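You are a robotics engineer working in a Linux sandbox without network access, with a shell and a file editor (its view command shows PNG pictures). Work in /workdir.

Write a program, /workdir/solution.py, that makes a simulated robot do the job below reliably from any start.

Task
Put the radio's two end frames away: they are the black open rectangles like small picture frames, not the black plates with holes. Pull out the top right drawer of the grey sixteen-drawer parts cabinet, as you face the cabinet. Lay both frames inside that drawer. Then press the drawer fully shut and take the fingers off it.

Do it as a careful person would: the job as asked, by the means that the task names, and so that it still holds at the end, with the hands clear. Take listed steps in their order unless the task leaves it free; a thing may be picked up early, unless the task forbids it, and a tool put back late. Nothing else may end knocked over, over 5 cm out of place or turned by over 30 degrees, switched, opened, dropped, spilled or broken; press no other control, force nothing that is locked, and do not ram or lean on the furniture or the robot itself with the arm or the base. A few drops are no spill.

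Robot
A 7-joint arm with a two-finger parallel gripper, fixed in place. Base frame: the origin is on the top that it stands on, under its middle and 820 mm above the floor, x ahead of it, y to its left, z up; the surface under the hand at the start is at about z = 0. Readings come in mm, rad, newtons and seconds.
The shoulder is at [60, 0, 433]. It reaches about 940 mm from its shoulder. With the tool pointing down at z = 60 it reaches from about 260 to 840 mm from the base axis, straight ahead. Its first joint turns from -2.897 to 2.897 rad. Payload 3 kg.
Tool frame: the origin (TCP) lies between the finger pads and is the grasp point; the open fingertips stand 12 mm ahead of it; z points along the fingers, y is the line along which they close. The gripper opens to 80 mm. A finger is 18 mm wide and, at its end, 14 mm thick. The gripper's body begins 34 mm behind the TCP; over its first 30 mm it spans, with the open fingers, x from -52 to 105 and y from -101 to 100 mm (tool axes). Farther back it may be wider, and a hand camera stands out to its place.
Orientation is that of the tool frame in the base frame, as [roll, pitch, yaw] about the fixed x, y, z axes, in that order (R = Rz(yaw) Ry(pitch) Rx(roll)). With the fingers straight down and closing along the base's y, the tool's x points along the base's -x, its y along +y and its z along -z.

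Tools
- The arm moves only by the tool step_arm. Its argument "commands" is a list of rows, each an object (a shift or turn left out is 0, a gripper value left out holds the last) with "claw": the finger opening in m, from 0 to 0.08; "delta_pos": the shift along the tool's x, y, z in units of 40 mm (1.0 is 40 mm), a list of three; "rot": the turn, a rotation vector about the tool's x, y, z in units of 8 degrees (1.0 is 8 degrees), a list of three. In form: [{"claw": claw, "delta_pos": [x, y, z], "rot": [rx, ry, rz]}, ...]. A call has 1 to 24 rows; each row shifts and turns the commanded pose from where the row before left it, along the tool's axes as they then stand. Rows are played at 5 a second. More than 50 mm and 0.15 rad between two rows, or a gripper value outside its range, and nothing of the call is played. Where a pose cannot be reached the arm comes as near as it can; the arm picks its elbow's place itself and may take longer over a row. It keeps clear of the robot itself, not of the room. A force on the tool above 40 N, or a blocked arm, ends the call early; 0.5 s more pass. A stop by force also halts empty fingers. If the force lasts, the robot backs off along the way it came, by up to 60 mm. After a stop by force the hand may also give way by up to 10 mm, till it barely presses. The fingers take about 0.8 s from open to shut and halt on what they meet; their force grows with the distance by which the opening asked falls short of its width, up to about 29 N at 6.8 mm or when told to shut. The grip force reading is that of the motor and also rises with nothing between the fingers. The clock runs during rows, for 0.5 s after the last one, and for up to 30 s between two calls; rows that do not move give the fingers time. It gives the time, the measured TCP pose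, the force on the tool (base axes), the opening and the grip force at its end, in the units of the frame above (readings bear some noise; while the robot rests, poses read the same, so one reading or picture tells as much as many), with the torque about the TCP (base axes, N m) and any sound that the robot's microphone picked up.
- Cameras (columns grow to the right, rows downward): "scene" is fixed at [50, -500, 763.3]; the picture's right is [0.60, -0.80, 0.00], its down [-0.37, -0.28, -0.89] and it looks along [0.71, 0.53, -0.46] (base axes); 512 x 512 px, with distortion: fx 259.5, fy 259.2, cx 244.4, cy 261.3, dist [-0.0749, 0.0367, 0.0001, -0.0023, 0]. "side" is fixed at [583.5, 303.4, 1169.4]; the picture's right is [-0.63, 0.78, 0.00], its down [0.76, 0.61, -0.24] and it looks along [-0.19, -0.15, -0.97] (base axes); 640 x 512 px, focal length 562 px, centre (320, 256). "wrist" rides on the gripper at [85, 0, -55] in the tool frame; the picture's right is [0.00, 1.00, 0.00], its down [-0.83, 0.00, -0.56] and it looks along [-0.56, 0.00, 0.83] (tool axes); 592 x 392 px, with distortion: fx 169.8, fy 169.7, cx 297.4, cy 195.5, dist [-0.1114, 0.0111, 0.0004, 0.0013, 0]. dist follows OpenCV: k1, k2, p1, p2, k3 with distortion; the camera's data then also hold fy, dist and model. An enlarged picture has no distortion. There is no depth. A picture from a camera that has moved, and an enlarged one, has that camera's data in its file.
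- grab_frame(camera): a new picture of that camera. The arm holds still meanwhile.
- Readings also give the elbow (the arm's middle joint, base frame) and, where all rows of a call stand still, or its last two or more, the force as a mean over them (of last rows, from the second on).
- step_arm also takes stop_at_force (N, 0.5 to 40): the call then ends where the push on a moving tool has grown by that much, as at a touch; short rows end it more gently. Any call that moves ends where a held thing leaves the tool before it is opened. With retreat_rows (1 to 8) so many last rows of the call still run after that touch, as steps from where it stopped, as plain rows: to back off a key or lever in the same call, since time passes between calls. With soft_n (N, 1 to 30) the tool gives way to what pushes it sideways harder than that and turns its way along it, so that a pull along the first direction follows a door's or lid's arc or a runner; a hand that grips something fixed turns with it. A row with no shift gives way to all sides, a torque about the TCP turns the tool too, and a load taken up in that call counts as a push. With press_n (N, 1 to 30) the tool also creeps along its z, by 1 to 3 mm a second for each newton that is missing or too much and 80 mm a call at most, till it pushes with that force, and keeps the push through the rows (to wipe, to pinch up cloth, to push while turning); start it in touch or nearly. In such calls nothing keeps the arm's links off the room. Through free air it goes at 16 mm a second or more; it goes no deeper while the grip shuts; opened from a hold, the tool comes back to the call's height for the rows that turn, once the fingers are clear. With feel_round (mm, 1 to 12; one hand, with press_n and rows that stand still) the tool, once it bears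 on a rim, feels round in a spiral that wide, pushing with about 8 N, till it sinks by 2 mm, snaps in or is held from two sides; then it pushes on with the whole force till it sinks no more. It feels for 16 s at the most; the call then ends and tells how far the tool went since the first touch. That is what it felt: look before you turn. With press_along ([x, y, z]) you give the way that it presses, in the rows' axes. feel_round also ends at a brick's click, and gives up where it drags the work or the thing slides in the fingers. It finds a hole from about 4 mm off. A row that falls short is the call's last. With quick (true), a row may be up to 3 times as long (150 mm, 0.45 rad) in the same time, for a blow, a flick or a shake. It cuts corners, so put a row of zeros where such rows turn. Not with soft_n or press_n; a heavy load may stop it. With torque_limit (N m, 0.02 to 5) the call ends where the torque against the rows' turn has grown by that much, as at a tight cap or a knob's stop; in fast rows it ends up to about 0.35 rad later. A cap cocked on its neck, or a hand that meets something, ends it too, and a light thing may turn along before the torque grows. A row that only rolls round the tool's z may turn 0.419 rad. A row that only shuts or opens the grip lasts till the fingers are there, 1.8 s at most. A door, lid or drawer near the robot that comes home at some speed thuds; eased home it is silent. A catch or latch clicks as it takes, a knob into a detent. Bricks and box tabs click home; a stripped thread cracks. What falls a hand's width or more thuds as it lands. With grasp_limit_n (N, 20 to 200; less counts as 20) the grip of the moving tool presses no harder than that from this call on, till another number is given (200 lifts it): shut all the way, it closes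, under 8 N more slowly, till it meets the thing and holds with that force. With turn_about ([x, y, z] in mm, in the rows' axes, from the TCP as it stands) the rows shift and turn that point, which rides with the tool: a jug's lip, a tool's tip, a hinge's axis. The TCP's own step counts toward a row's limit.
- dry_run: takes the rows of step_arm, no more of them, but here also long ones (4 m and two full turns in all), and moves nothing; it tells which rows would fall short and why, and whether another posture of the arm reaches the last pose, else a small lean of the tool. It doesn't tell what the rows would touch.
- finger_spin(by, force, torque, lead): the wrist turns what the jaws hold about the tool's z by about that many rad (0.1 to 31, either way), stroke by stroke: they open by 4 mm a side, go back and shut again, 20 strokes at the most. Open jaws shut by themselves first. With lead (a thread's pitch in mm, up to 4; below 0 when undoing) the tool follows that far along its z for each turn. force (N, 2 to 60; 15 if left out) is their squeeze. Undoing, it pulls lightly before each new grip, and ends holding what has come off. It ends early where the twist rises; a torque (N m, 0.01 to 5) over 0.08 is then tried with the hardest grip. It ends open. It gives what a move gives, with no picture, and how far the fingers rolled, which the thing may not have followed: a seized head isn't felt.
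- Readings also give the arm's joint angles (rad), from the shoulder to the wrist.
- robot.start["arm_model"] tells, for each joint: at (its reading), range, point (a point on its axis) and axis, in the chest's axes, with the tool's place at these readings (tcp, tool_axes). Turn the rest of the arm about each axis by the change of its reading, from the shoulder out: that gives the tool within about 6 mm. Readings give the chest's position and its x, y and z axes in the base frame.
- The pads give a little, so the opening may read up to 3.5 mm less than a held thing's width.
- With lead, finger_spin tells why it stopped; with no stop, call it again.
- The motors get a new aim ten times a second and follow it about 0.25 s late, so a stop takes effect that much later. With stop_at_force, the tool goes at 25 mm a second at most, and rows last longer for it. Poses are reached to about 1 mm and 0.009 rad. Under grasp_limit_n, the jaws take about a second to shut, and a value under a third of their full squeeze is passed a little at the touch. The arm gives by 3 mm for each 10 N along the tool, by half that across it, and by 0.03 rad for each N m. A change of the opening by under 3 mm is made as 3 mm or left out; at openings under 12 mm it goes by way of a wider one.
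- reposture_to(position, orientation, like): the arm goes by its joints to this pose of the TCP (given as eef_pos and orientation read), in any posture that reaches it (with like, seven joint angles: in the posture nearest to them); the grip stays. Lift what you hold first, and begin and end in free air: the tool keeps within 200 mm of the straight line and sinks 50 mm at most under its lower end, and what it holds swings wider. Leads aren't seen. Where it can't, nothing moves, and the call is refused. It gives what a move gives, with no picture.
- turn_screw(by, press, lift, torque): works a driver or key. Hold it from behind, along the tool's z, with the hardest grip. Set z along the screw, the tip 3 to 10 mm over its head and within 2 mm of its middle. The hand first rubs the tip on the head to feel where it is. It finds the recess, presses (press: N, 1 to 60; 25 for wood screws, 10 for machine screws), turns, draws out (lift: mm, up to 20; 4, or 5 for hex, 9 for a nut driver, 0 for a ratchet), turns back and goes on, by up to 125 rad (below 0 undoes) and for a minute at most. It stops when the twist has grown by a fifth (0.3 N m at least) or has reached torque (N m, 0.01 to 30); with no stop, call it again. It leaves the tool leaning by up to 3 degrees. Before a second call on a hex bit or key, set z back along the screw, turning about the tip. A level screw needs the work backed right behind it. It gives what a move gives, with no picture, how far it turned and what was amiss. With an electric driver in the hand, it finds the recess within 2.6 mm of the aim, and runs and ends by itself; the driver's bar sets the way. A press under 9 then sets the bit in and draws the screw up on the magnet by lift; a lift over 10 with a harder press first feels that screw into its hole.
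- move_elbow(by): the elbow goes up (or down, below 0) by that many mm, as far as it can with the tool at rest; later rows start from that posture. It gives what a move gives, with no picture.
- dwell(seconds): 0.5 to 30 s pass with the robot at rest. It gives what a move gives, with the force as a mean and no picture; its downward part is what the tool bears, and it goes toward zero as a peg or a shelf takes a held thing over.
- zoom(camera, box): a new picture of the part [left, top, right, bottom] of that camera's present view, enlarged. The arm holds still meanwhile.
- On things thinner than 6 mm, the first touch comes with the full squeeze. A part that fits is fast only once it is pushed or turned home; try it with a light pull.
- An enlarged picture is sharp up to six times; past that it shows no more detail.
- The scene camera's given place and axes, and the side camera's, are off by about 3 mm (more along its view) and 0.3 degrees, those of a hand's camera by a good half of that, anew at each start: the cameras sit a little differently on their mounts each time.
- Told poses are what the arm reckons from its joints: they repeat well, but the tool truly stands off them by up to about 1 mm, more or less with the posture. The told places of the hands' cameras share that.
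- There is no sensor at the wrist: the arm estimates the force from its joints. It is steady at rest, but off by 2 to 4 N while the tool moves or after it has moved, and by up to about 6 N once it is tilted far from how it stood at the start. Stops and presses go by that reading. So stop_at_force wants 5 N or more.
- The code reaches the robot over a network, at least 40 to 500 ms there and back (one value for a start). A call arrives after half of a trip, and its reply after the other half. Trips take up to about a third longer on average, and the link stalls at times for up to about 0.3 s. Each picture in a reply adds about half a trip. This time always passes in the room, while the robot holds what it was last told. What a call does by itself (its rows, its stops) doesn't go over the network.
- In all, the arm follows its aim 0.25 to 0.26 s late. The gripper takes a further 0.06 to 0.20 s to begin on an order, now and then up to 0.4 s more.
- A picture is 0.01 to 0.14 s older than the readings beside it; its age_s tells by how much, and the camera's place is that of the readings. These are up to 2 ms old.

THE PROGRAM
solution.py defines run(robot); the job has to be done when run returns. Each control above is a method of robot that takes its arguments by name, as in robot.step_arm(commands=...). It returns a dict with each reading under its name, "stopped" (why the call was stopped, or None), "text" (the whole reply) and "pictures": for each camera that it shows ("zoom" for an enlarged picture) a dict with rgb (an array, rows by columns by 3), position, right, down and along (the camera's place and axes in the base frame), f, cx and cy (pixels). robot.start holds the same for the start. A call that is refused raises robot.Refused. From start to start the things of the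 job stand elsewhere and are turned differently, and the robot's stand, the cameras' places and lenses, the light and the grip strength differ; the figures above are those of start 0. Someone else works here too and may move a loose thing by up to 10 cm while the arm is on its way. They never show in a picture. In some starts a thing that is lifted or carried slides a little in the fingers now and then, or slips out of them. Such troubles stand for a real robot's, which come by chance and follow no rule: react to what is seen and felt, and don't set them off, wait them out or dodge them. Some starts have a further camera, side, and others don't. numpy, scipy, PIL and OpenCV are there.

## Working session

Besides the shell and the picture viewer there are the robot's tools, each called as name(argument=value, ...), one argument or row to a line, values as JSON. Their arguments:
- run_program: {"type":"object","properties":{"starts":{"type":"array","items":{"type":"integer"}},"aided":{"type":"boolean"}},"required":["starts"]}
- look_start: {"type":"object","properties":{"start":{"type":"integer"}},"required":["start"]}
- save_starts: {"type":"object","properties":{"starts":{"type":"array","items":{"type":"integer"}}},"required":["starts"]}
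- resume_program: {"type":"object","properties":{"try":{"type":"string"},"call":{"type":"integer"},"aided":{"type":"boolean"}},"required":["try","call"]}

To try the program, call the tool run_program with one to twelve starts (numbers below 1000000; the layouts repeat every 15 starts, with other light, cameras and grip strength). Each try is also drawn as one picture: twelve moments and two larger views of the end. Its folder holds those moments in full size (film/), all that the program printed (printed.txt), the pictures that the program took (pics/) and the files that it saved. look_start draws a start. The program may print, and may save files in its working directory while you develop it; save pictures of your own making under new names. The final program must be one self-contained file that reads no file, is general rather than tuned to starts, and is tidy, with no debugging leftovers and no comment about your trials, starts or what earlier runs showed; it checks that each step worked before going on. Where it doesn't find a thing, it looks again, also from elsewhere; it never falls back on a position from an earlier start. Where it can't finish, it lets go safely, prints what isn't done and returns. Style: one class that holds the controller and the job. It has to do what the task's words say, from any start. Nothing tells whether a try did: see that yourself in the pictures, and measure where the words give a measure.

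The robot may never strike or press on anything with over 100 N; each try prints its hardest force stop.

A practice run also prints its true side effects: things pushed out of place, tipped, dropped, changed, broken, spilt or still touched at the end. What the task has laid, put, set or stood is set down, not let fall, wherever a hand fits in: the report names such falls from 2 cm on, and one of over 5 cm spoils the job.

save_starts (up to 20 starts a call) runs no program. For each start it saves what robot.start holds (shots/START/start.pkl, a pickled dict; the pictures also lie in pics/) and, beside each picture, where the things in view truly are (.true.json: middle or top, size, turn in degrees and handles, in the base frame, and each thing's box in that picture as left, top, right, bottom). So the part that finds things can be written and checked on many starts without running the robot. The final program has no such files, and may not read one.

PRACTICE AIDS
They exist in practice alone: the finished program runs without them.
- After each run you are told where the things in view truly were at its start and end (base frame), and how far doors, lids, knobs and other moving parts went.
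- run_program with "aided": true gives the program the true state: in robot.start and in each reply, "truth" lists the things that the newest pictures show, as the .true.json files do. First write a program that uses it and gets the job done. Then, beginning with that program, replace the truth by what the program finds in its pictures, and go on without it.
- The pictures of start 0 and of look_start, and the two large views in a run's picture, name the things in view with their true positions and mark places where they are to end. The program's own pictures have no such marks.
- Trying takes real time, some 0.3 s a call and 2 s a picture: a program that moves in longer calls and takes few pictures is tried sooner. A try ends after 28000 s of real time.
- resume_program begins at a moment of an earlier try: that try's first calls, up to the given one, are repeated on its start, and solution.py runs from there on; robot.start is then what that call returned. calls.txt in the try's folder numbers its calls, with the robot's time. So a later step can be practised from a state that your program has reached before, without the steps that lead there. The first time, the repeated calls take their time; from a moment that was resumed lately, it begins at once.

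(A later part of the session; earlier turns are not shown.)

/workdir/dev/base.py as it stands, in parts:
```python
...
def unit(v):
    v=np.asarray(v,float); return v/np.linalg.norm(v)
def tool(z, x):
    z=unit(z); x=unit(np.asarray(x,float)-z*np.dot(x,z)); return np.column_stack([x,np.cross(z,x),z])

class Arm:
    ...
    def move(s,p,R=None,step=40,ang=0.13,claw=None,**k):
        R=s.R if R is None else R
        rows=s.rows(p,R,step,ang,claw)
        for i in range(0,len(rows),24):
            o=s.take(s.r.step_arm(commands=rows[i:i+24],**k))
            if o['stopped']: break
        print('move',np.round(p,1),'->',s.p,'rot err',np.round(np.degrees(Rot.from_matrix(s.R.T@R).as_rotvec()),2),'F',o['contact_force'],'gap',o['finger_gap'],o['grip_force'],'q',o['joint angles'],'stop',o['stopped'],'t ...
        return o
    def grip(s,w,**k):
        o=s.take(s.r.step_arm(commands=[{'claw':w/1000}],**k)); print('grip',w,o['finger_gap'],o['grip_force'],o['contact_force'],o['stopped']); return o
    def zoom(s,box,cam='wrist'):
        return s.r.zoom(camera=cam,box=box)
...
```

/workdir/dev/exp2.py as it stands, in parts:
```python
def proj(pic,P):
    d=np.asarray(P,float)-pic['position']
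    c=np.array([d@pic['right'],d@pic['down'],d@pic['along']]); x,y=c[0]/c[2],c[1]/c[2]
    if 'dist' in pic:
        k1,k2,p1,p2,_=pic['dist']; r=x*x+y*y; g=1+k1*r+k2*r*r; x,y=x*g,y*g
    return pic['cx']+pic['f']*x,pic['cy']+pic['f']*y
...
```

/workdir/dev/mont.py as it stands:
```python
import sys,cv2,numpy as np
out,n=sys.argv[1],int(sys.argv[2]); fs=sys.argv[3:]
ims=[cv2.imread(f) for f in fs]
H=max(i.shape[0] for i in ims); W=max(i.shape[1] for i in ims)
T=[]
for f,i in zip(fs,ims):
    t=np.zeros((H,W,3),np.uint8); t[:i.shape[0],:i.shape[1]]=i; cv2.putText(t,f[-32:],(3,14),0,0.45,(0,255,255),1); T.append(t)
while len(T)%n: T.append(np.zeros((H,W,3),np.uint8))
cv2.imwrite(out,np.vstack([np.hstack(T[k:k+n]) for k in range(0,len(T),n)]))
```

```bash
cd /workdir; ls runs/003_start0; cat > dev/geo.py <<'EOF'
import numpy as np, cv2, pickle, json
from scipy.spatial.transform import Rotation as Rot
def project(pic,P):
    d=np.asarray(P,float)-np.asarray(pic['position'])
    z=d@np.asarray(pic['along']); zz=np.maximum(z,1e-6)
    x=d@np.asarray(pic['right'])/zz; y=d@np.asarray(pic['down'])/zz
    if pic.get('dist') is not None:
        k1,k2,p1,p2,k3=pic['dist']; r=x*x+y*y; g=1+k1*r+k2*r*r
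        x,y=x*g+2*p1*x*y+p2*(r+2*x*x),y*g+p1*(r+2*y*y)+2*p2*x*y
    return pic['cx']+pic['f']*x,pic['cy']+pic.get('fy',pic['f'])*y
def load(f):
    p=json.load(open(f[:-4]+'.json')); p={k:(np.array(v) if isinstance(v,list) else v) for k,v in p.items()}
    p['rgb']=cv2.imread(f)[:,:,::-1].copy(); return p
def ortho(pic,o,ex,ey,xr,yr,s,grid=10,gain=1):
    xs=np.arange(xr[0],xr[1],1/s); ys=np.arange(yr[0],yr[1],1/s)
    P=np.asarray(o,float)+xs[None,:,None]*np.asarray(ex,float)+ys[:,None,None]*np.asarray(ey,float)
    u,v=project(pic,P)
    im=cv2.remap(pic['rgb'][:,:,::-1].copy(),u.astype('f4'),v.astype('f4'),cv2.INTER_CUBIC)
    im=np.clip(im*float(gain),0,255).astype('u1')
    if grid:
        ov=im.copy()
        for g in range(int(np.ceil(xr[0]/grid))*grid,int(xr[1]),grid):
            k=int(round((g-xr[0])*s)); cv2.line(ov,(k,0),(k,im.shape[0]),(0,0,255) if g==0 else (0,200,0),1); cv2.putText(im,str(g),(k+1,10),0,0.33,(0,255,255),1); cv2.putText(ov,str(g),(k+1,10),0,0.33,(0,255,255),1)
        for g in range(int(np.ceil(yr[0]/grid))*grid,int(yr[1]),grid):
            k=int(round((g-yr[0])*s)); cv2.line(ov,(0,k),(im.shape[1],k),(0,0,255) if g==0 else (0,200,0),1); cv2.putText(im,str(g),(1,k-1),0,0.33,(0,255,255),1); cv2.putText(ov,str(g),(1,k-1),0,0.33,(0,255,255),1)
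        im=cv2.addWeighted(im,0.75,ov,0.25,0)
    return im
EOF
cd dev; python3 -c "
from geo import *
import glob
d='../runs/003_start0/'
print(glob.glob(d+'*'))
"
```

```text
calls.txt
film
film.png
front12.pkl
front80.pkl
pics
printed.txt
side12.pkl
side12b.pkl
solution.py
w0.pkl
w12.pkl
['../runs/003_start0/film', '../runs/003_start0/w12.pkl', '../runs/003_start0/w0.pkl', '../runs/003_start0/calls.txt', '../runs/003_start0/side12b.pkl', '../runs/003_start0/solution.py', '../runs/003_start0/front80.pkl', '../runs/003_start0/side12.pkl', '../runs/003_start0/printed.txt', '../runs/003_start0/pics', '../runs/003_start0/front12.pkl', '../runs/003_start0/film.png']
```

```bash
cd /workdir/dev; cat > t1.py <<'EOF'
from geo import *
d='../runs/003_start0/'
def L(n):
    o=pickle.load(open(d+n+'.pkl','rb')); return o
def R(e): return Rot.from_euler('xyz',e).as_matrix()
import re
ims=[]
def toolR(z,x):
    z=np.array(z,float);x=np.array(x,float);return np.column_stack([x,np.cross(z,x),z])
A=toolR([0,0,-1],[-.8,-.6,0]); B=toolR([0,0,-1],[-.6,.8,0])
o=L('front12'); print(o.keys())
p=np.array([290.4,-320.3,734.9])
i1=ortho(o['pictures']['zoom'],p,A[:,1],A[:,2],(-55,55),(-60,20),7,10,1.4)
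o=L('side12b'); p2=np.array([290,-319.3,735.3])
i2=ortho(o['pictures']['zoom'],p2,B[:,0],B[:,2],(-55,55),(-60,20),7,10,1.4)
o=L('front80')
i3=ortho(o['pictures']['zoom'],p,A[:,1],A[:,2],(-110,110),(-140,20),3.5,10,1.4)
o=L('side12')
i4=ortho(o['pictures']['zoom'],p2,B[:,0],B[:,2],(-110,110),(-140,20),3.5,10,1.4)
cv2.imwrite('m.png',np.vstack([np.hstack([i1,i2]),np.hstack([i3,i4])]))
EOF
python3 t1.py
```

```text
dict_keys(['stopped', 'text', '4.87 times; it has an f, cx and cy of its own', 'truth', 'pictures'])
```

View /workdir/dev/m.png

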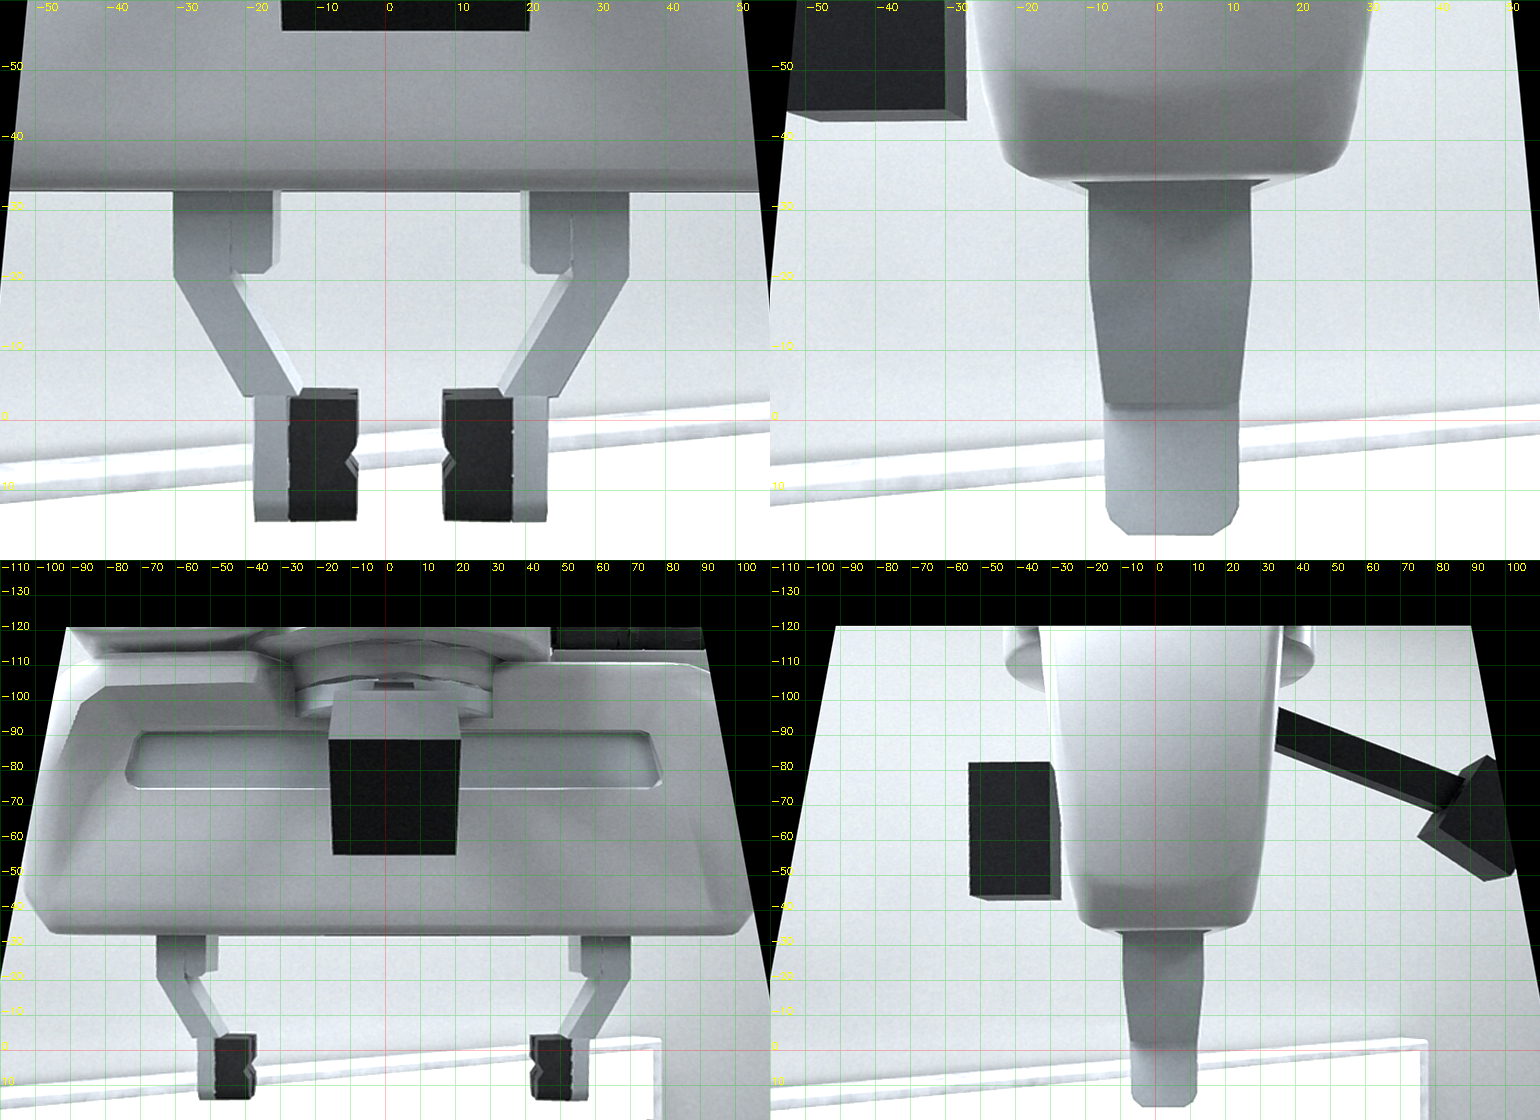

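```bash
cd /workdir/dev; cat > t2.py <<'EOF'
from geo import *
d='../runs/002_start0/pics/'
i1=ortho(load(d+'009_zoom.png'),[0,0,264],[0,1,0],[1,0,0],(350,480),(555,635),6,10,2.0)
i2=ortho(load(d+'015_zoom.png'),[0,0,264],[0,1,0],[1,0,0],(350,480),(555,635),6,10,1.3)
i3=ortho(load(d+'012_zoom.png'),[590,0,0],[0,1,0],[0,0,-1],(350,480),(-305,-205),6,10,2.0)
i4=ortho(load(d+'014_zoom.png'),[590,0,0],[0,1,0],[0,0,-1],(350,480),(-305,-205),6,10,2.0)
cv2.imwrite('m.png',np.vstack([np.hstack([i1,i2]),np.hstack([i3,i4])]))
p=load(d+'000_side.png')
def back(p,u,v,z):
    r=p['along']+p['right']*(u-p['cx'])/p['f']+p['down']*(v-p['cy'])/p['f']; return p['position']+r*(z-p['position'][2])/r[2]
print('mast',back(p,494,76,100),'plate',back(p,420,193,100),back(p,292,99,100))
EOF
python3 t2.py
```

```text
mast [-164.19409682  178.8409386   100.        ] plate [147.82450624 212.48577673 100.        ] [ 147.30937312 -122.46443943  100.        ]
```

View /workdir/dev/m.png

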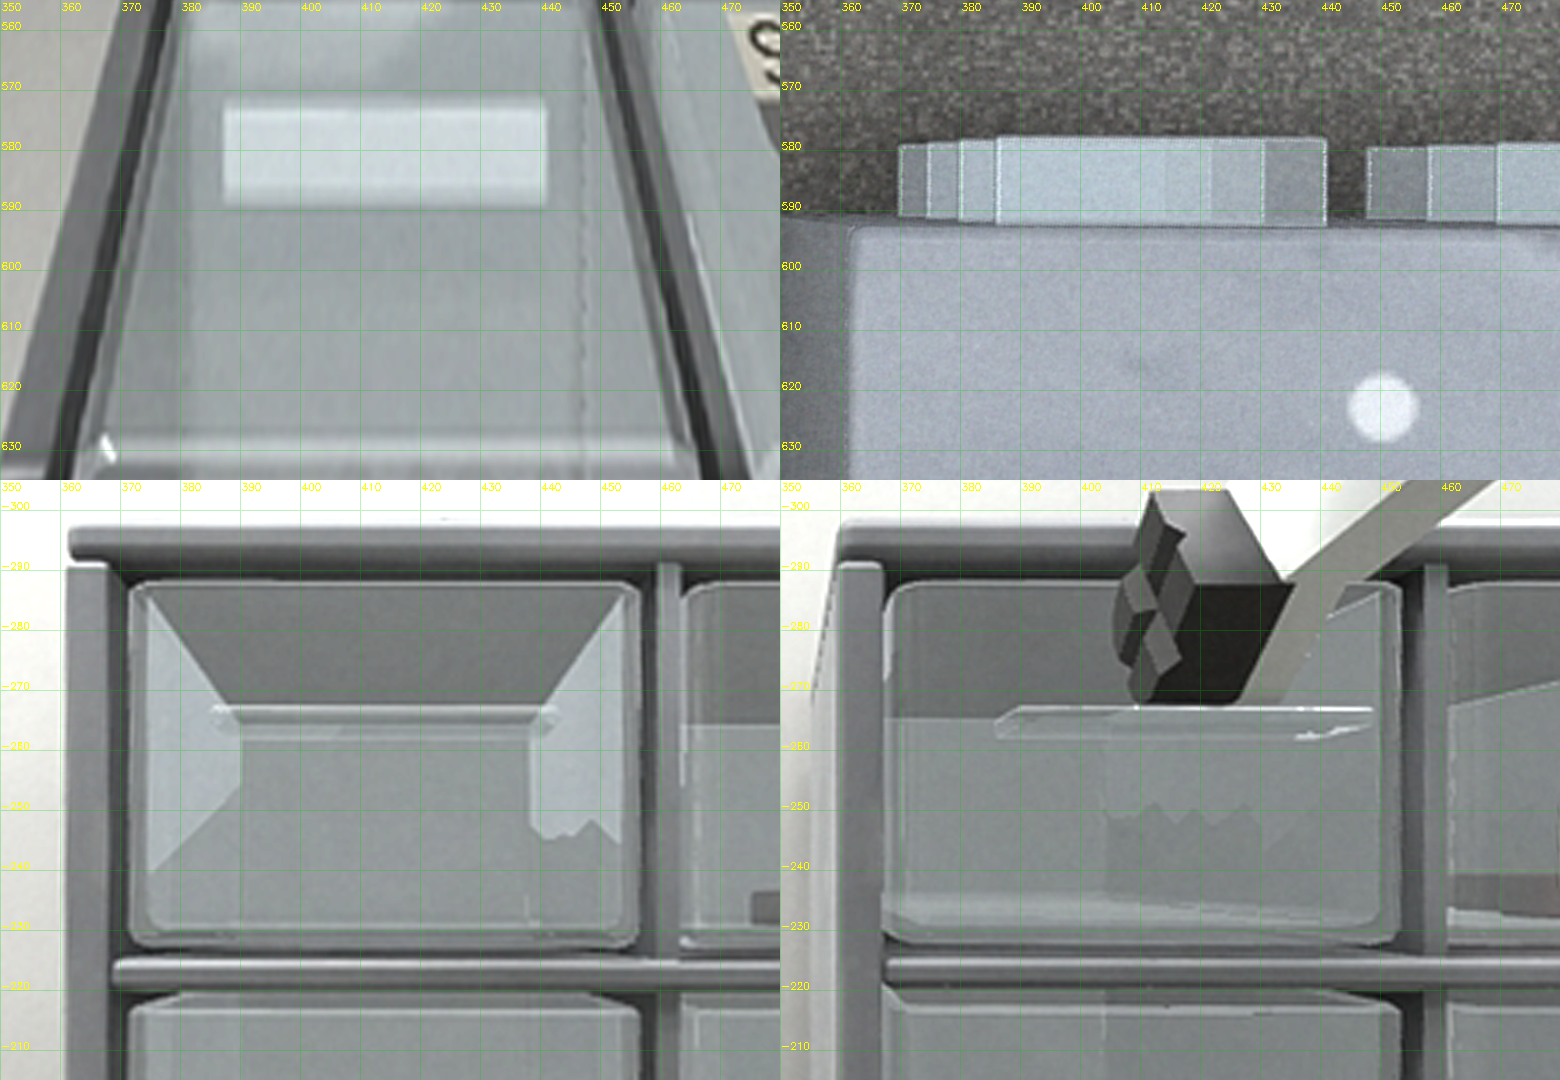

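```bash
cd /workdir; cat > dev/exp3.py <<'EOF'
def proj(pic,P):
    d=np.asarray(P,float)-pic['position']
    c=np.array([d@pic['right'],d@pic['down'],d@pic['along']]); x,y=c[0]/c[2],c[1]/c[2]
    if 'dist' in pic:
        k1,k2,p1,p2,_=pic['dist']; r=x*x+y*y; g=1+k1*r+k2*r*r; x,y=x*g,y*g
    return pic['cx']+pic['f']*x,pic['cy']+pic['f']*y
def run(robot):
    a=Arm(robot)
    T=robot.start['truth']
    dr=[t for t in T if t['name']=='top right parts cabinet drawer'][0]
    fr=[t for t in T if t['name']=='end frame']
    n=unit(dr['axis']); h=np.array(dr['handles'][0]); up=np.array([0,0,1.]); lat=np.cross(up,n)
    def ext(P,half,cam='side'):
        u,v=proj(robot.start['pictures'][cam],P)
        try: return a.zoom([int(u-half),int(v-half),int(u+half),int(v+half)],cam)
        except robot.Refused as e: print(e)
    th=np.radians(20)
    R=tool(-n*np.sin(th)-up*np.cos(th),n)
    g=h+n*6+up*4
    a.move(g+n*60+up*120,R,claw=0.072)
    a.zoom([220,100,380,260])
    a.move(g+n*25,R)
    a.move(g,R,step=5,stop_at_force=8)
    a.zoom([220,180,380,320])
    a.grip(0)
    a.zoom([220,180,380,320]); ext(g,45,'scene')
    for i in range(6):
        o=a.move(g+n*(i+1)*20.5,R,step=5,stop_at_force=20); print([t.get('now') for t in o['truth'] if t['name']=='top right parts cabinet drawer'])
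    a.grip(72)
    a.move(a.p+n*20+up*5,R)
    D=tool(-up,n)
    c=h+n*(123-8-2-60); c[2]=0
    a.move(c+up*380,D)
    a.zoom([200,60,400,300])
    for k,f in enumerate(fr):
        C=np.array(f['centre']); y=np.radians(f['yaw']); L=np.array([np.cos(y),np.sin(y),0])
        if L@lat<0: L=-L
        G=tool(-up,L); W=f['size'][1]
        a.move([C[0],C[1],330],G,claw=0.02)
        side=1 if k==0 else -1
        b=C+G[:,1]*side*(W/2-5.5); b[2]=0
        a.move(b+up*100,G); a.zoom([220,60,380,220])
        a.move(b+up*25,G); a.zoom([220,180,380,320])
        a.move(b+up*9,G,step=3,stop_at_force=6)
        a.zoom([220,180,380,320])
        a.grip(0)
        a.move(b+up*60,G,step=10)
        a.zoom([220,180,380,320])
        a.move(b+up*340,G)
        q=c+D[:,1]*side*(W/2-5.5-(W/2-5.5-34+W/2+0)/2*0)
        q=c+D[:,1]*side*((W-5.5)-34)/2
        a.move(q+up*340,D)
        a.zoom([220,160,380,320])
        a.move(q+up*305,D)
        a.move(q+up*257,D,step=5,stop_at_force=8)
        a.zoom([220,160,380,320]); ext(a.p,45,'scene')
        a.grip(a.o['finger_gap']+5)
        a.zoom([220,160,380,320])
        a.move(q+up*340,D,step=15)
        o=a.zoom([220,120,380,280]); print([t for t in o['truth'] if 'end frame' in t['name'] or t['name']=='top right parts cabinet drawer'])
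    a.move(h+n*160+up*70,R,claw=0)
    a.move(h+n*160+up*4,R)
    a.move(h+n*30+up*4,R,step=10,stop_at_force=15)
    o=a.move(h+n*5+up*4,R,step=2,stop_at_force=10)
    a.zoom([220,180,380,320])
    a.move(a.p+n*60,R)
EOF
cat dev/base.py dev/exp3.py > solution.py
```

```text
(no output)
```

run_program(
  starts=[0],
  aided=true,
)

```text
start 0: the program ran to its end; ended at 88 s after 66 calls; force stops 0; side effects: none; picture: runs/004_start0/film.png
truly, at the start (base frame, mm): top right parts cabinet drawer middle [665.0, 415.0, 248.0], slid to 0.0 (shut 0.0, open 125.0); end frame middle [418.0, -106.0, 4.0], turned -87.0 degrees; end frame middle [587.0, -86.0, 4.0], turned 77.0 degrees
truly, at the end (base frame, mm): top right parts cabinet drawer middle [665.0, 415.0, 248.0], slid to -0.0 (shut 0.0, open 125.0); end frame middle [421.0, -106.0, 4.0], turned -87.0 degrees; end frame middle [646.0, 428.0, 233.0], turned 0.0 degrees; red toroid core middle [610.0, 503.0, 235.0], turned -77.0 degrees; quartz crystal middle [609.0, 401.0, 160.0], turned -94.0 degrees; red toroid core middle [639.0, 514.0, 235.0], turned -80.0 degrees; quartz crystal middle [641.0, 419.0, 160.0], turned -76.0 degrees; spare control knob middle [611.0, 512.0, 165.0], turned -98.0 degrees; second right parts cabinet drawer middle [665.0, 415.0, 175.0], slid to 0.0 (shut 0.0, open 125.0); top third parts cabinet drawer middle [665.0, 512.0, 248.0], slid to 0.0 (shut 0.0, open 125.0); red toroid core middle [667.0, 511.0, 235.0], turned -81.0 degrees; quartz crystal middle [665.0, 417.0, 160.0], turned -101.0 degrees; spare control knob middle [638.0, 514.0, 165.0], turned -94.0 degrees; hexagon coax adapter middle [611.0, 411.0, 91.0], turned -102.0 degrees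; second third parts cabinet drawer middle [665.0, 512.0, 175.0], slid to 0.0 (shut 0.0, open 125.0); spare control knob middle [667.0, 508.0, 165.0], turned -71.0 degrees
truly, parts that move: top right parts cabinet drawer slides from 0 (shut) to 125 (open) mm: 0 at the start, 0 to 123.4 on the way, -0 at the end; top third parts cabinet drawer slides from 0 (shut) to 125 (open) mm: 0 at the start, 0 to 0 on the way, 0 at the end; second right parts cabinet drawer slides from 0 (shut) to 125 (open) mm: 0 at the start, 0 to 0 on the way, 0 at the end; second third parts cabinet drawer slides from 0 (shut) to 125 (open) mm: 0 at the start, 0 to 0 on the way, 0 at the end; top second parts cabinet drawer slides from 0 (shut) to 125 (open) mm: 0 at the start, 0 to 0 on the way, 0 at the end; third right parts cabinet drawer slides from 0 (shut) to 125 (open) mm: 0 at the start, 0 to 0 on the way, 0 at the end; second second parts cabinet drawer slides from 0 (shut) to 125 (open) mm: 0 at the start, 0 to 0 on the way, 0 at the end; third third parts cabinet drawer slides from 0 (shut) to 125 (open) mm: 0 at the start, 0 to 0 on the way, 0 at the end
[-0.367, 0.752, 0.161, 2.098, -0.353, 0.325, -1.258] stop None t 61.9
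move [603.1 -89.7 340. ] -> [602.2 -89.6 341. ] rot err [-0.21 -0.   -0.3 ] F [1.2, -1.2, -1.2] gap 10.3 28.8 q [-0.531, 0.12, 0.374, 2.176, -0.058, 0.852, -1.461] stop None t 64.4
move [529.  412.8 340. ] -> [527.6 412.2 339. ] rot err [ 0.09 -0.    0.21] F [-0.2, -1.4, -1.7] gap 10.3 29.1 q [0.166, 0.38, 0.609, 1.883, -0.262, 0.956, 0.888] stop None t 67.9
move [529.  412.8 305. ] -> [529.3 412.8 305. ] rot err [0.09 0.11 0.21] F [0.2, -1.2, -1.0] gap 10.3 29.5 q [0.188, 0.435, 0.581, 1.899, -0.3, 0.894, 0.913] stop None t 69.0
move [529.  412.8 257. ] -> [529.7 412.7 256.8] rot err [ 0.09  0.   -0.32] F [0.5, -0.7, 0.5] gap 10.3 29.1 q [0.222, 0.513, 0.536, 1.916, -0.354, 0.806, 0.953] stop None t 71.7
grip 15.3 15.6 0.0 [0.1, -0.2, -0.1] None
move [529.  412.8 340. ] -> [528.3 412.9 339.7] rot err [-0.09 -0.11  0.32] F [0.8, -0.1, -2.7] gap 15.6 0.0 q [0.187, 0.379, 0.586, 1.874, -0.251, 0.963, 0.881] stop None t 75.7
[{'name': 'top right parts cabinet drawer', 'centre': [547.0, 415.0, 248.0], 'handles': [[464.0, 415.0, 263.0]], 'moves': 'slides', 'axis': [-1.0, 0.0, 0.0], 'now': 118.0, 'shut_open': [0.0, 125.0]}, {'name': 'end frame', 'centre': [421.0, -106.0, 4.0], 'size': [86.0, 48.0, 5.0], 'yaw': -87.0, 'tilt': 0, 'foot_top_z': [2.0, 7.0]}, {'name': 'end frame', 'centre': [530.0, 428.0, 233.0], 'size': [84.0, 44.0, 5.0], 'yaw': 0.0, 'tilt': 0, 'foot_top_z': [231.0, 236.0]}]
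move [422. 415. 333.] -> [421.1 415.2 332.1] rot err [ 0.21  0.28 -0.3 ] F [0.3, -0.5, -1.3] gap 0.0 20.7 q [0.321, 0.079, 0.571, 2.321, -0.576, 0.599, 1.346] stop None t 77.3
move [422. 415. 267.] -> [422.9 414.8 267.5] rot err [-0.35 -0.29 -0.09] F [1.3, -0.3, 0.8] gap 0.0 20.2 q [0.361, 0.237, 0.506, 2.309, -0.801, 0.531, 1.529] stop None t 78.4
move [552. 415. 267.] -> [551.9 414.8 267.6] rot err [ 0.13 -0.12  0.3 ] F [0.0, -1.0, -1.3] gap 0.0 20.4 q [0.274, 0.459, 0.464, 2.004, -0.806, 0.588, 1.316] stop None t 84.2
move [577. 415. 267.] -> [563.4 415.  267.1] rot err [-0.03 -0.   -0.03] F [-0.8, -0.2, -1.6] gap 0.0 20.4 q [0.274, 0.48, 0.457, 1.97, -0.803, 0.595, 1.304] stop stopped in row 9: the force on the tool changed by as much as was asked; the commanded pose now lies on the row's line, as far along as the tool got t 86.8
move [503.4 415.  267.1] -> [503.4 415.1 267. ] rot err [ 0.17  0.4  -0.08] F [1.1, -0.6, -0.1] gap 0.0 20.4 q [0.311, 0.368, 0.464, 2.135, -0.826, 0.548, 1.417] stop None t 88.1
```

```bash
cd /workdir/runs/004_start0; sed -e 's/q \[[^]]*\]//' -e 's/rot err \[[^]]*\]//' printed.txt | cut -c1-170 | head -48; ls pics/*zoom.png | wc -l; cd pics; python3 ../../../dev/mont.py ../../../dev/m.png 4 $(ls *zoom.png | head -16); python3 -c "
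import cv2
i=cv2.imread('../../../dev/m.png'); i=cv2.resize(i,None,fx=.8,fy=.8,interpolation=cv2.INTER_AREA); cv2.imwrite('../../../dev/m.png',cv2.convertScaleAbs(i,alpha=1.5))"
```

```text
move [516. 415. 387.] -> [515.3 414.4 387.2]  F [1.8, 0.7, -0.8] gap 71.8 0.0  stop None t 3.4
move [551. 415. 267.] -> [551.6 415.1 266.7]  F [0.2, 0.8, -0.8] gap 71.8 0.1  stop None t 5.1
move [576. 415. 267.] -> [576.  414.1 266.6]  F [0.5, -0.2, -0.6] gap 71.8 0.1  stop None t 6.8
grip 0 55.5 29.3 [0.4, 0.2, -0.2] None
move [555.5 415.  267. ] -> [555.7 414.6 267.5]  F [1.0, -2.3, 1.1] gap 55.5 29.0  stop None t 11.0
[20.2]
move [535. 415. 267.] -> [535.7 414.7 267.5]  F [1.7, -6.2, 2.9] gap 55.5 29.0  stop None t 12.7
[40.4]
move [514.5 415.  267. ] -> [514.5 414.6 267.5]  F [0.9, -5.6, 5.0] gap 55.5 28.8  stop None t 14.3
[61.5]
move [494. 415. 267.] -> [493.9 414.7 267.6]  F [2.2, -6.3, 5.3] gap 55.5 29.2  stop None t 16.0
[82.2]
move [473.5 415.  267. ] -> [473.8 414.8 267.5]  F [0.2, -9.9, 9.2] gap 55.5 29.0  stop None t 17.7
[102.1]
move [453. 415. 267.] -> [452.8 414.7 267.5]  F [1.1, -9.7, 7.8] gap 55.5 28.8  stop None t 19.3
[123.0]
grip 72 71.4 0.1 [1.3, -1.0, -0.6] None
move [432.3 414.6 272.3] -> [431.9 417.5 269.3]  F [0.4, 0.1, -0.2] gap 71.4 0.0  stop None t 21.8
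move [529. 415. 380.] -> [529.1 415.1 379.7]  F [0.2, -0.2, -0.6] gap 71.4 0.0  stop None t 23.3
move [ 418. -106.  330.] -> [ 414.7 -105.8  330.3]  F [0.3, 0.4, -1.6] gap 19.8 0.1  stop None t 27.1
move [ 399.5 -107.   100. ] -> [ 400.2 -106.1   99.8]  F [2.2, 0.7, -0.6] gap 19.8 0.1  stop None t 29.0
move [ 399.5 -107.    25. ] -> [ 399.7 -106.5   25. ]  F [1.2, 0.8, -0.7] gap 19.8 0.0  stop None t 30.3
move [ 399.5 -107.     9. ] -> [ 399.7 -107.1   17.8]  F [1.0, -0.5, -1.5] gap 19.8 0.1  stop stopped in row 5: the force on the tool changed by as much as was asked; the
grip 0 0.0 23.0 [0.9, -0.8, -0.4] None
move [ 399.5 -107.    60. ] -> [ 399.4 -106.4   59.6]  F [2.7, 0.1, -0.2] gap 0.0 22.6  stop None t 35.4
move [ 399.5 -107.   340. ] -> [ 399.6 -106.9  340.7]  F [0.9, -0.6, -1.9] gap 0.0 22.4  stop None t 38.0
move [529.  419.2 340. ] -> [526.5 420.5 339.3]  F [1.7, -2.0, -1.8] gap 0.0 22.4  stop None t 41.6
move [529.  419.2 305. ] -> [528.7 418.3 303.9]  F [0.5, -0.1, -1.5] gap 0.0 22.4  stop None t 42.9
move [529.  419.2 257. ] -> [528.9 419.5 257.8]  F [0.7, -1.0, -0.5] gap 0.0 22.6  stop None t 45.5
grip 5.0 4.2 0.1 [0.7, -1.2, -0.5] None
move [529.  419.2 340. ] -> [529.4 418.8 339.7]  F [0.3, -0.3, -1.7] gap 4.2 0.0  stop None t 49.8
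[{'name': 'top right parts cabinet drawer', 'centre': [547.0, 415.0, 248.0], 'handles': [[464.0, 415.0, 263.0]], 'moves': 'slides', 'axis': [-1.0, 0.0, 0.0], 'now': 118.0
move [587. -86. 330.] -> [584.8 -85.8 332.1]  F [0.7, -1.5, -0.2] gap 20.1 0.1  stop None t 53.3
move [603.1 -89.7 100. ] -> [603.9 -90.2 100.2]  F [0.2, -1.3, -0.2] gap 20.1 0.1  stop None t 55.2
move [603.1 -89.7  25. ] -> [603.6 -89.4  24.9]  F [-0.1, 0.6, -1.2] gap 20.1 0.0  stop None t 56.5
move [603.1 -89.7   9. ] -> [602.5 -89.7  12. ]  F [1.0, -1.0, 0.5] gap 20.1 0.1  stop stopped in row 6: the force on the tool changed by as much as was asked; the comman
grip 0 10.3 29.1 [-0.4, -1.3, 0.0] None
move [603.1 -89.7  60. ] -> [603.2 -89.5  59.7]  F [1.3, 0.2, -2.4] gap 10.3 28.7  stop None t 61.9
move [603.1 -89.7 340. ] -> [602.2 -89.6 341. ]  F [1.2, -1.2, -1.2] gap 10.3 28.8  stop None t 64.4
move [529.  412.8 340. ] -> [527.6 412.2 339. ]  F [-0.2, -1.4, -1.7] gap 10.3 29.1  stop None t 67.9
move [529.  412.8 305. ] -> [529.3 412.8 305. ]  F [0.2, -1.2, -1.0] gap 10.3 29.5  stop None t 69.0
move [529.  412.8 257. ] -> [529.7 412.7 256.8]  F [0.5, -0.7, 0.5] gap 10.3 29.1  stop None t 71.7
grip 15.3 15.6 0.0 [0.1, -0.2, -0.1] None
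move [529.  412.8 340. ] -> [528.3 412.9 339.7]  F [0.8, -0.1, -2.7] gap 15.6 0.0  stop None t 75.7
[{'name': 'top right parts cabinet drawer', 'centre': [547.0, 415.0, 248.0], 'handles': [[464.0, 415.0, 263.0]], 'moves': 'slides', 'axis': [-1.0, 0.0, 0.0], 'now': 118.0
move [422. 415. 333.] -> [421.1 415.2 332.1]  F [0.3, -0.5, -1.3] gap 0.0 20.7  stop None t 77.3
move [422. 415. 267.] -> [422.9 414.8 267.5]  F [1.3, -0.3, 0.8] gap 0.0 20.2  stop None t 78.4
move [552. 415. 267.] -> [551.9 414.8 267.6]  F [0.0, -1.0, -1.3] gap 0.0 20.4  stop None t 84.2
24
```

View /workdir/dev/m.png

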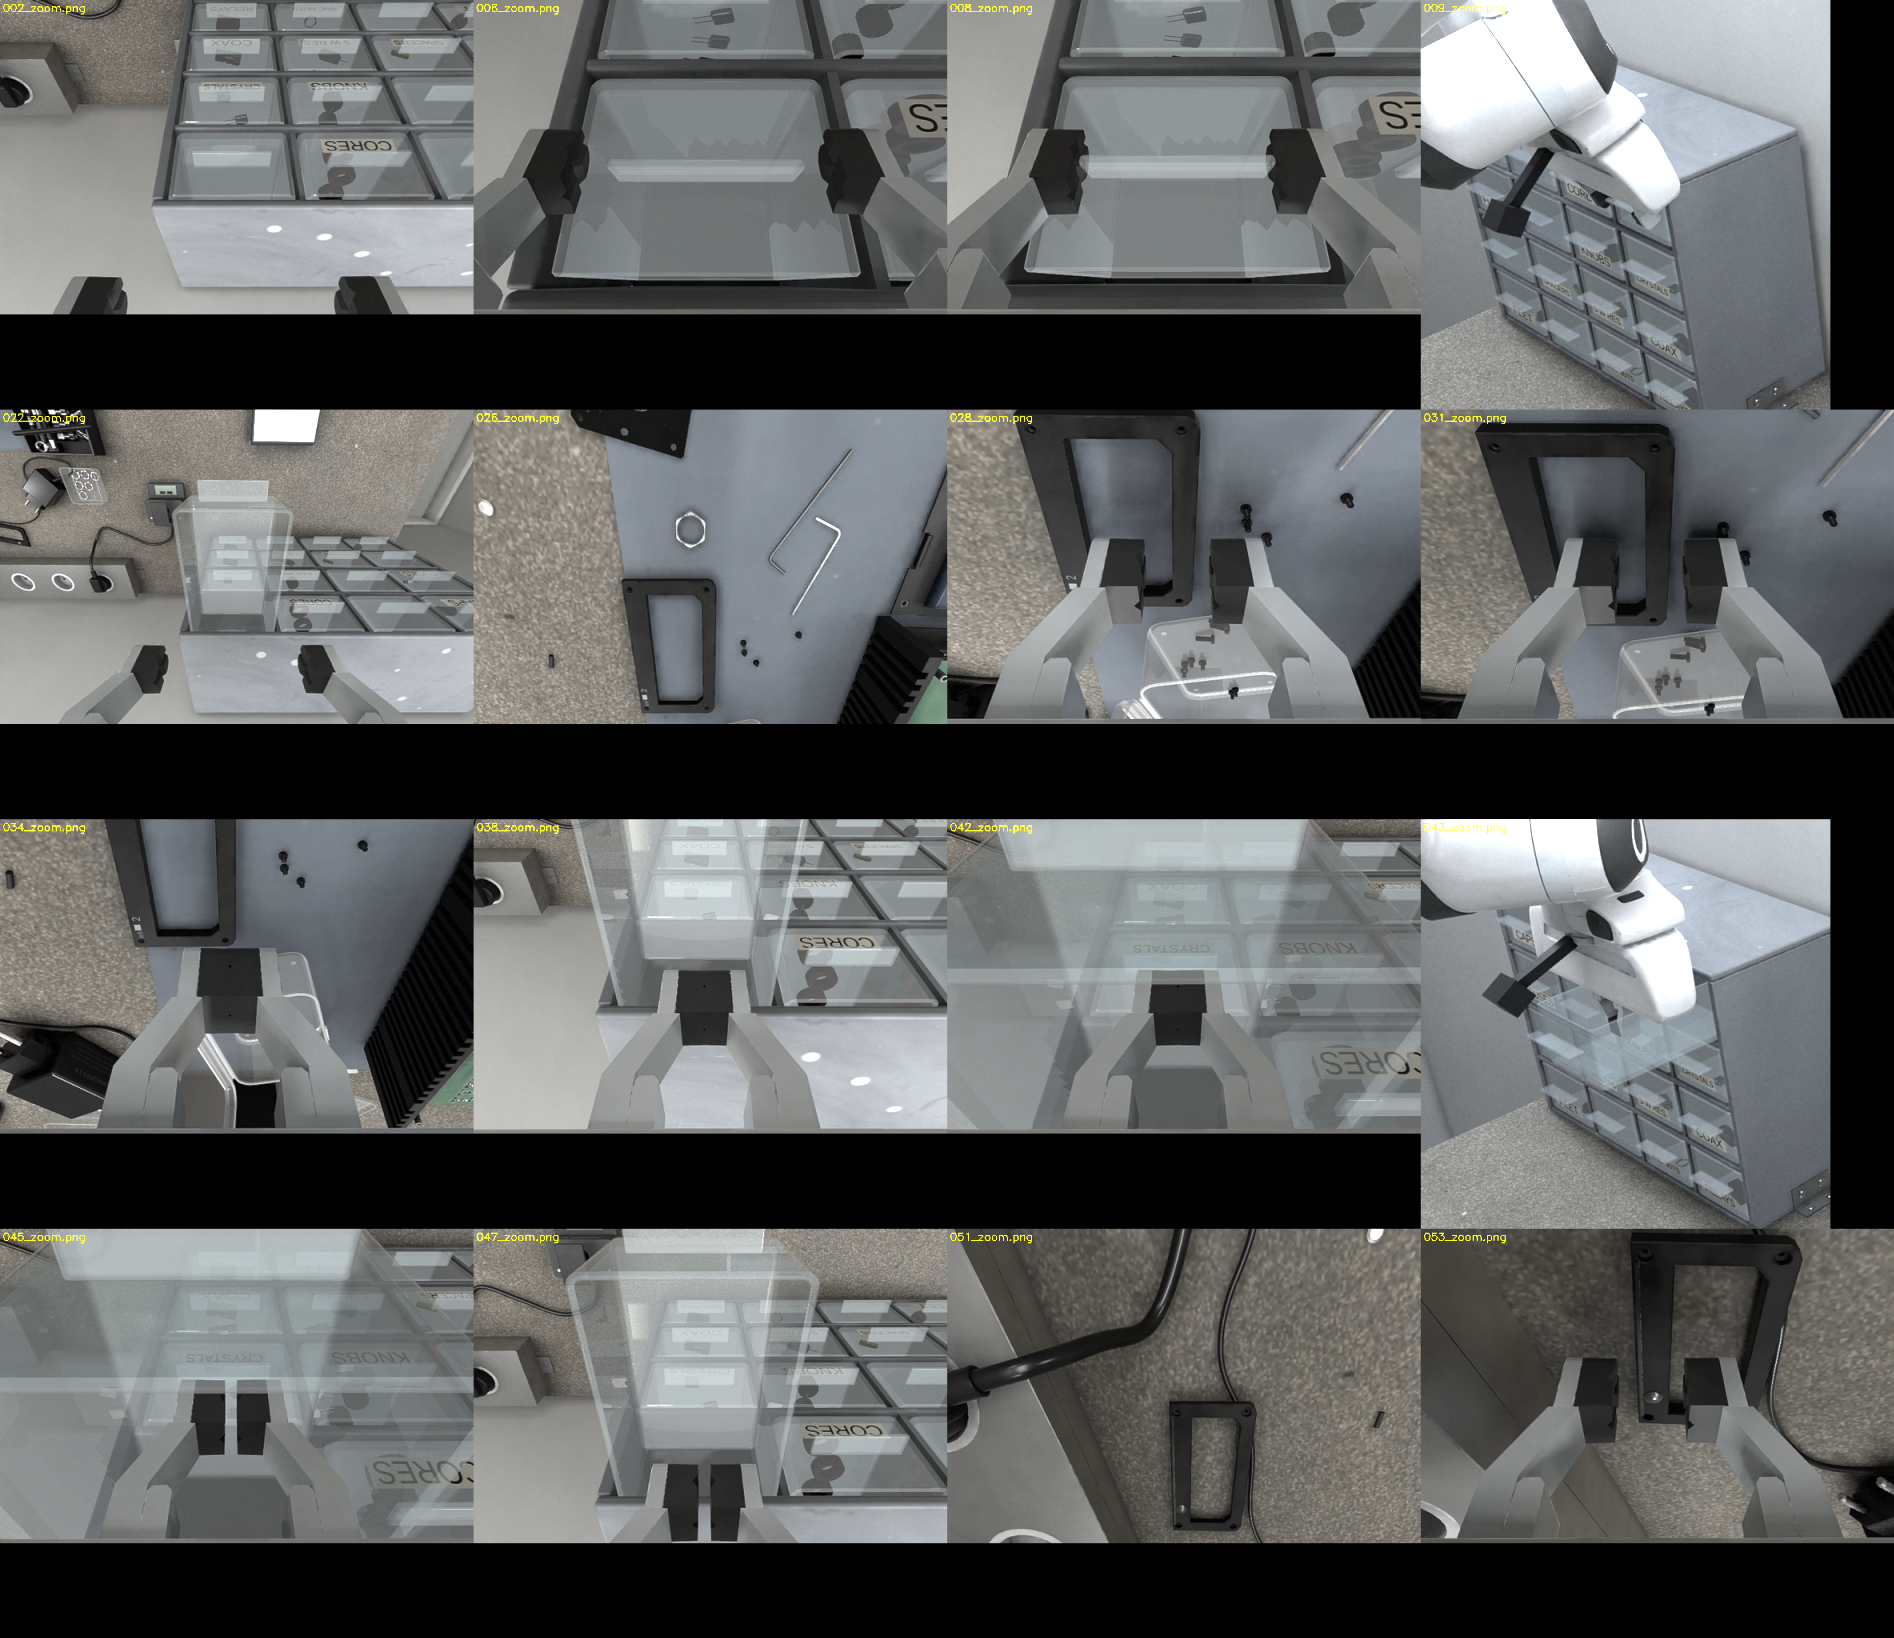

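```bash
cd /workdir; cat > dev/base.py <<'EOF'
import numpy as np, cv2, pickle
from scipy.spatial.transform import Rotation as Rot
UP=np.array([0,0,1.])
def unit(v):
    v=np.asarray(v,float); return v/np.linalg.norm(v)
def tool(z, x):
    z=unit(z); x=unit(np.asarray(x,float)-z*np.dot(x,z)); return np.column_stack([x,np.cross(z,x),z])
def head(a): return np.array([np.cos(a),np.sin(a),0.])
def proj(pic,P):
    d=np.asarray(P,float)-pic['position']
    c=np.array([d@pic['right'],d@pic['down'],d@pic['along']]); x,y=c[0]/c[2],c[1]/c[2]
    if 'dist' in pic:
        k1,k2,p1,p2,_=pic['dist']; r=x*x+y*y; g=1+k1*r+k2*r*r; x,y=x*g,y*g
    return pic['cx']+pic['f']*x,pic['cy']+pic['f']*y
class Arm:
    def __init__(s, robot):
        s.r=robot; s.take(robot.start); s.cp=s.p.copy(); s.cR=s.R.copy(); s.log={}; s.v=True
    def take(s, o):
        s.o=o; s.p=np.array(o['eef_pos'],float); s.R=Rot.from_euler('xyz',o['orientation']).as_matrix(); return o
    def rows(s,p,R,step=40,ang=0.13,claw=None):
        rv=Rot.from_matrix(s.cR.T@R).as_rotvec()
        n=int(max(1,np.ceil(np.linalg.norm(p-s.cp)/step),np.ceil(np.linalg.norm(rv)/ang)))
        out=[]
        for i in range(n):
            Ri=s.cR@Rot.from_rotvec(rv*i/n).as_matrix()
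            row={'delta_pos':list(map(float,Ri.T@(p-s.cp)/n/40)),'rot':list(map(float,np.degrees(rv/n)/8))}
            if claw is not None: row['claw']=claw
            out.append(row)
        return out
    def move(s,p,R=None,step=40,ang=0.13,claw=None,**k):
        R=s.cR if R is None else R; p=np.asarray(p,float)
        rows=s.rows(p,R,step,ang,claw)
        for i in range(0,len(rows),24):
            o=s.take(s.r.step_arm(commands=rows[i:i+24],**k))
            if o['stopped']: break
        if o['stopped']:
            d=unit(p-s.cp); s.cp=s.cp+d*(d@(s.p-s.cp))
        else: s.cp=p
        s.cR=R
        if s.v or o['stopped']: print('move',np.round(p,1),'err',np.round(s.p-p,1),np.round(np.degrees(Rot.from_matrix(s.R.T@R).as_rotvec()),2),'F',o['contact_force'],'gap',o['finger_gap'],'q',np.round(o['joint angles'],1),'stop',o['stopped'],'t',o['time'])
        return o
    def grip(s,w,**k):
        o=s.take(s.r.step_arm(commands=[{'claw':w/1000}],**k)); print('grip',w,o['finger_gap'],o['grip_force'],o['contact_force'],o['stopped']); return o
    def shot(s,name,box=None,cam='wrist'):
        o=s.r.zoom(camera=cam,box=box) if box else s.r.grab_frame(camera=cam)
        p=dict(o['pictures']['zoom' if box else cam]); p['tcp']=s.p; p['R']=s.R; p['gap']=s.o['finger_gap']; p['truth']=o.get('truth')
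        s.log[name]=p; return p
    def save(s):
        pickle.dump(s.log,open('log.pkl','wb'))
EOF
cat > dev/exp4.py <<'EOF'
def run(robot):
    a=Arm(robot); a.v=False
    T=robot.start['truth']; a.log['truth']=T; a.log['start']=robot.start['pictures']
    dr=[t for t in T if t['name']=='top right parts cabinet drawer'][0]
    n=unit(dr['axis']); h=np.array(dr['handles'][0]); lat=np.cross(n,UP)
    for k,az in enumerate((70,35,0)):
        e=head(np.radians(az))
        a.move(e*380+UP*430,tool(-UP,-e))
        a.shot(f's{k}'); a.shot(f'z{k}',[130,20,464,240])
        if k==0: a.shot('fing',[190,200,404,320])
    a.shot('scene',None,'scene')
    fr=[t for t in a.log['z1']['truth'] if t['name']=='end frame']; a.log['frames']=fr
    for k,f in enumerate(fr):
        C=np.array(f['centre']); C[2]=0; e=unit(C); t=np.cross(UP,e); G=tool(-UP,-e)
        for j,(de,dt) in enumerate(((-50,-60),(-50,60),(40,0))):
            a.move(C+e*de+t*dt+UP*190,G); a.shot(f'f{k}_{j}',[150,30,444,226])
        a.move(C+UP*110,G); a.shot(f'c{k}',[220,70,374,180])
    a.move(a.cp*[1,1,0]+UP*380)
    th=np.radians(20); R=tool(-n*np.sin(th)-UP*np.cos(th),n)
    a.move(h+n*70+UP*120+lat*40,R); a.shot('cab0',[190,90,404,250])
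    a.move(h+n*60+UP*50,R); a.shot('cab1',[200,110,394,270])
    a.v=True; a.move(h+n*60+UP*150,R)
    a.save()
EOF
cat dev/base.py dev/exp4.py > solution.py
```

```text
(no output)
```

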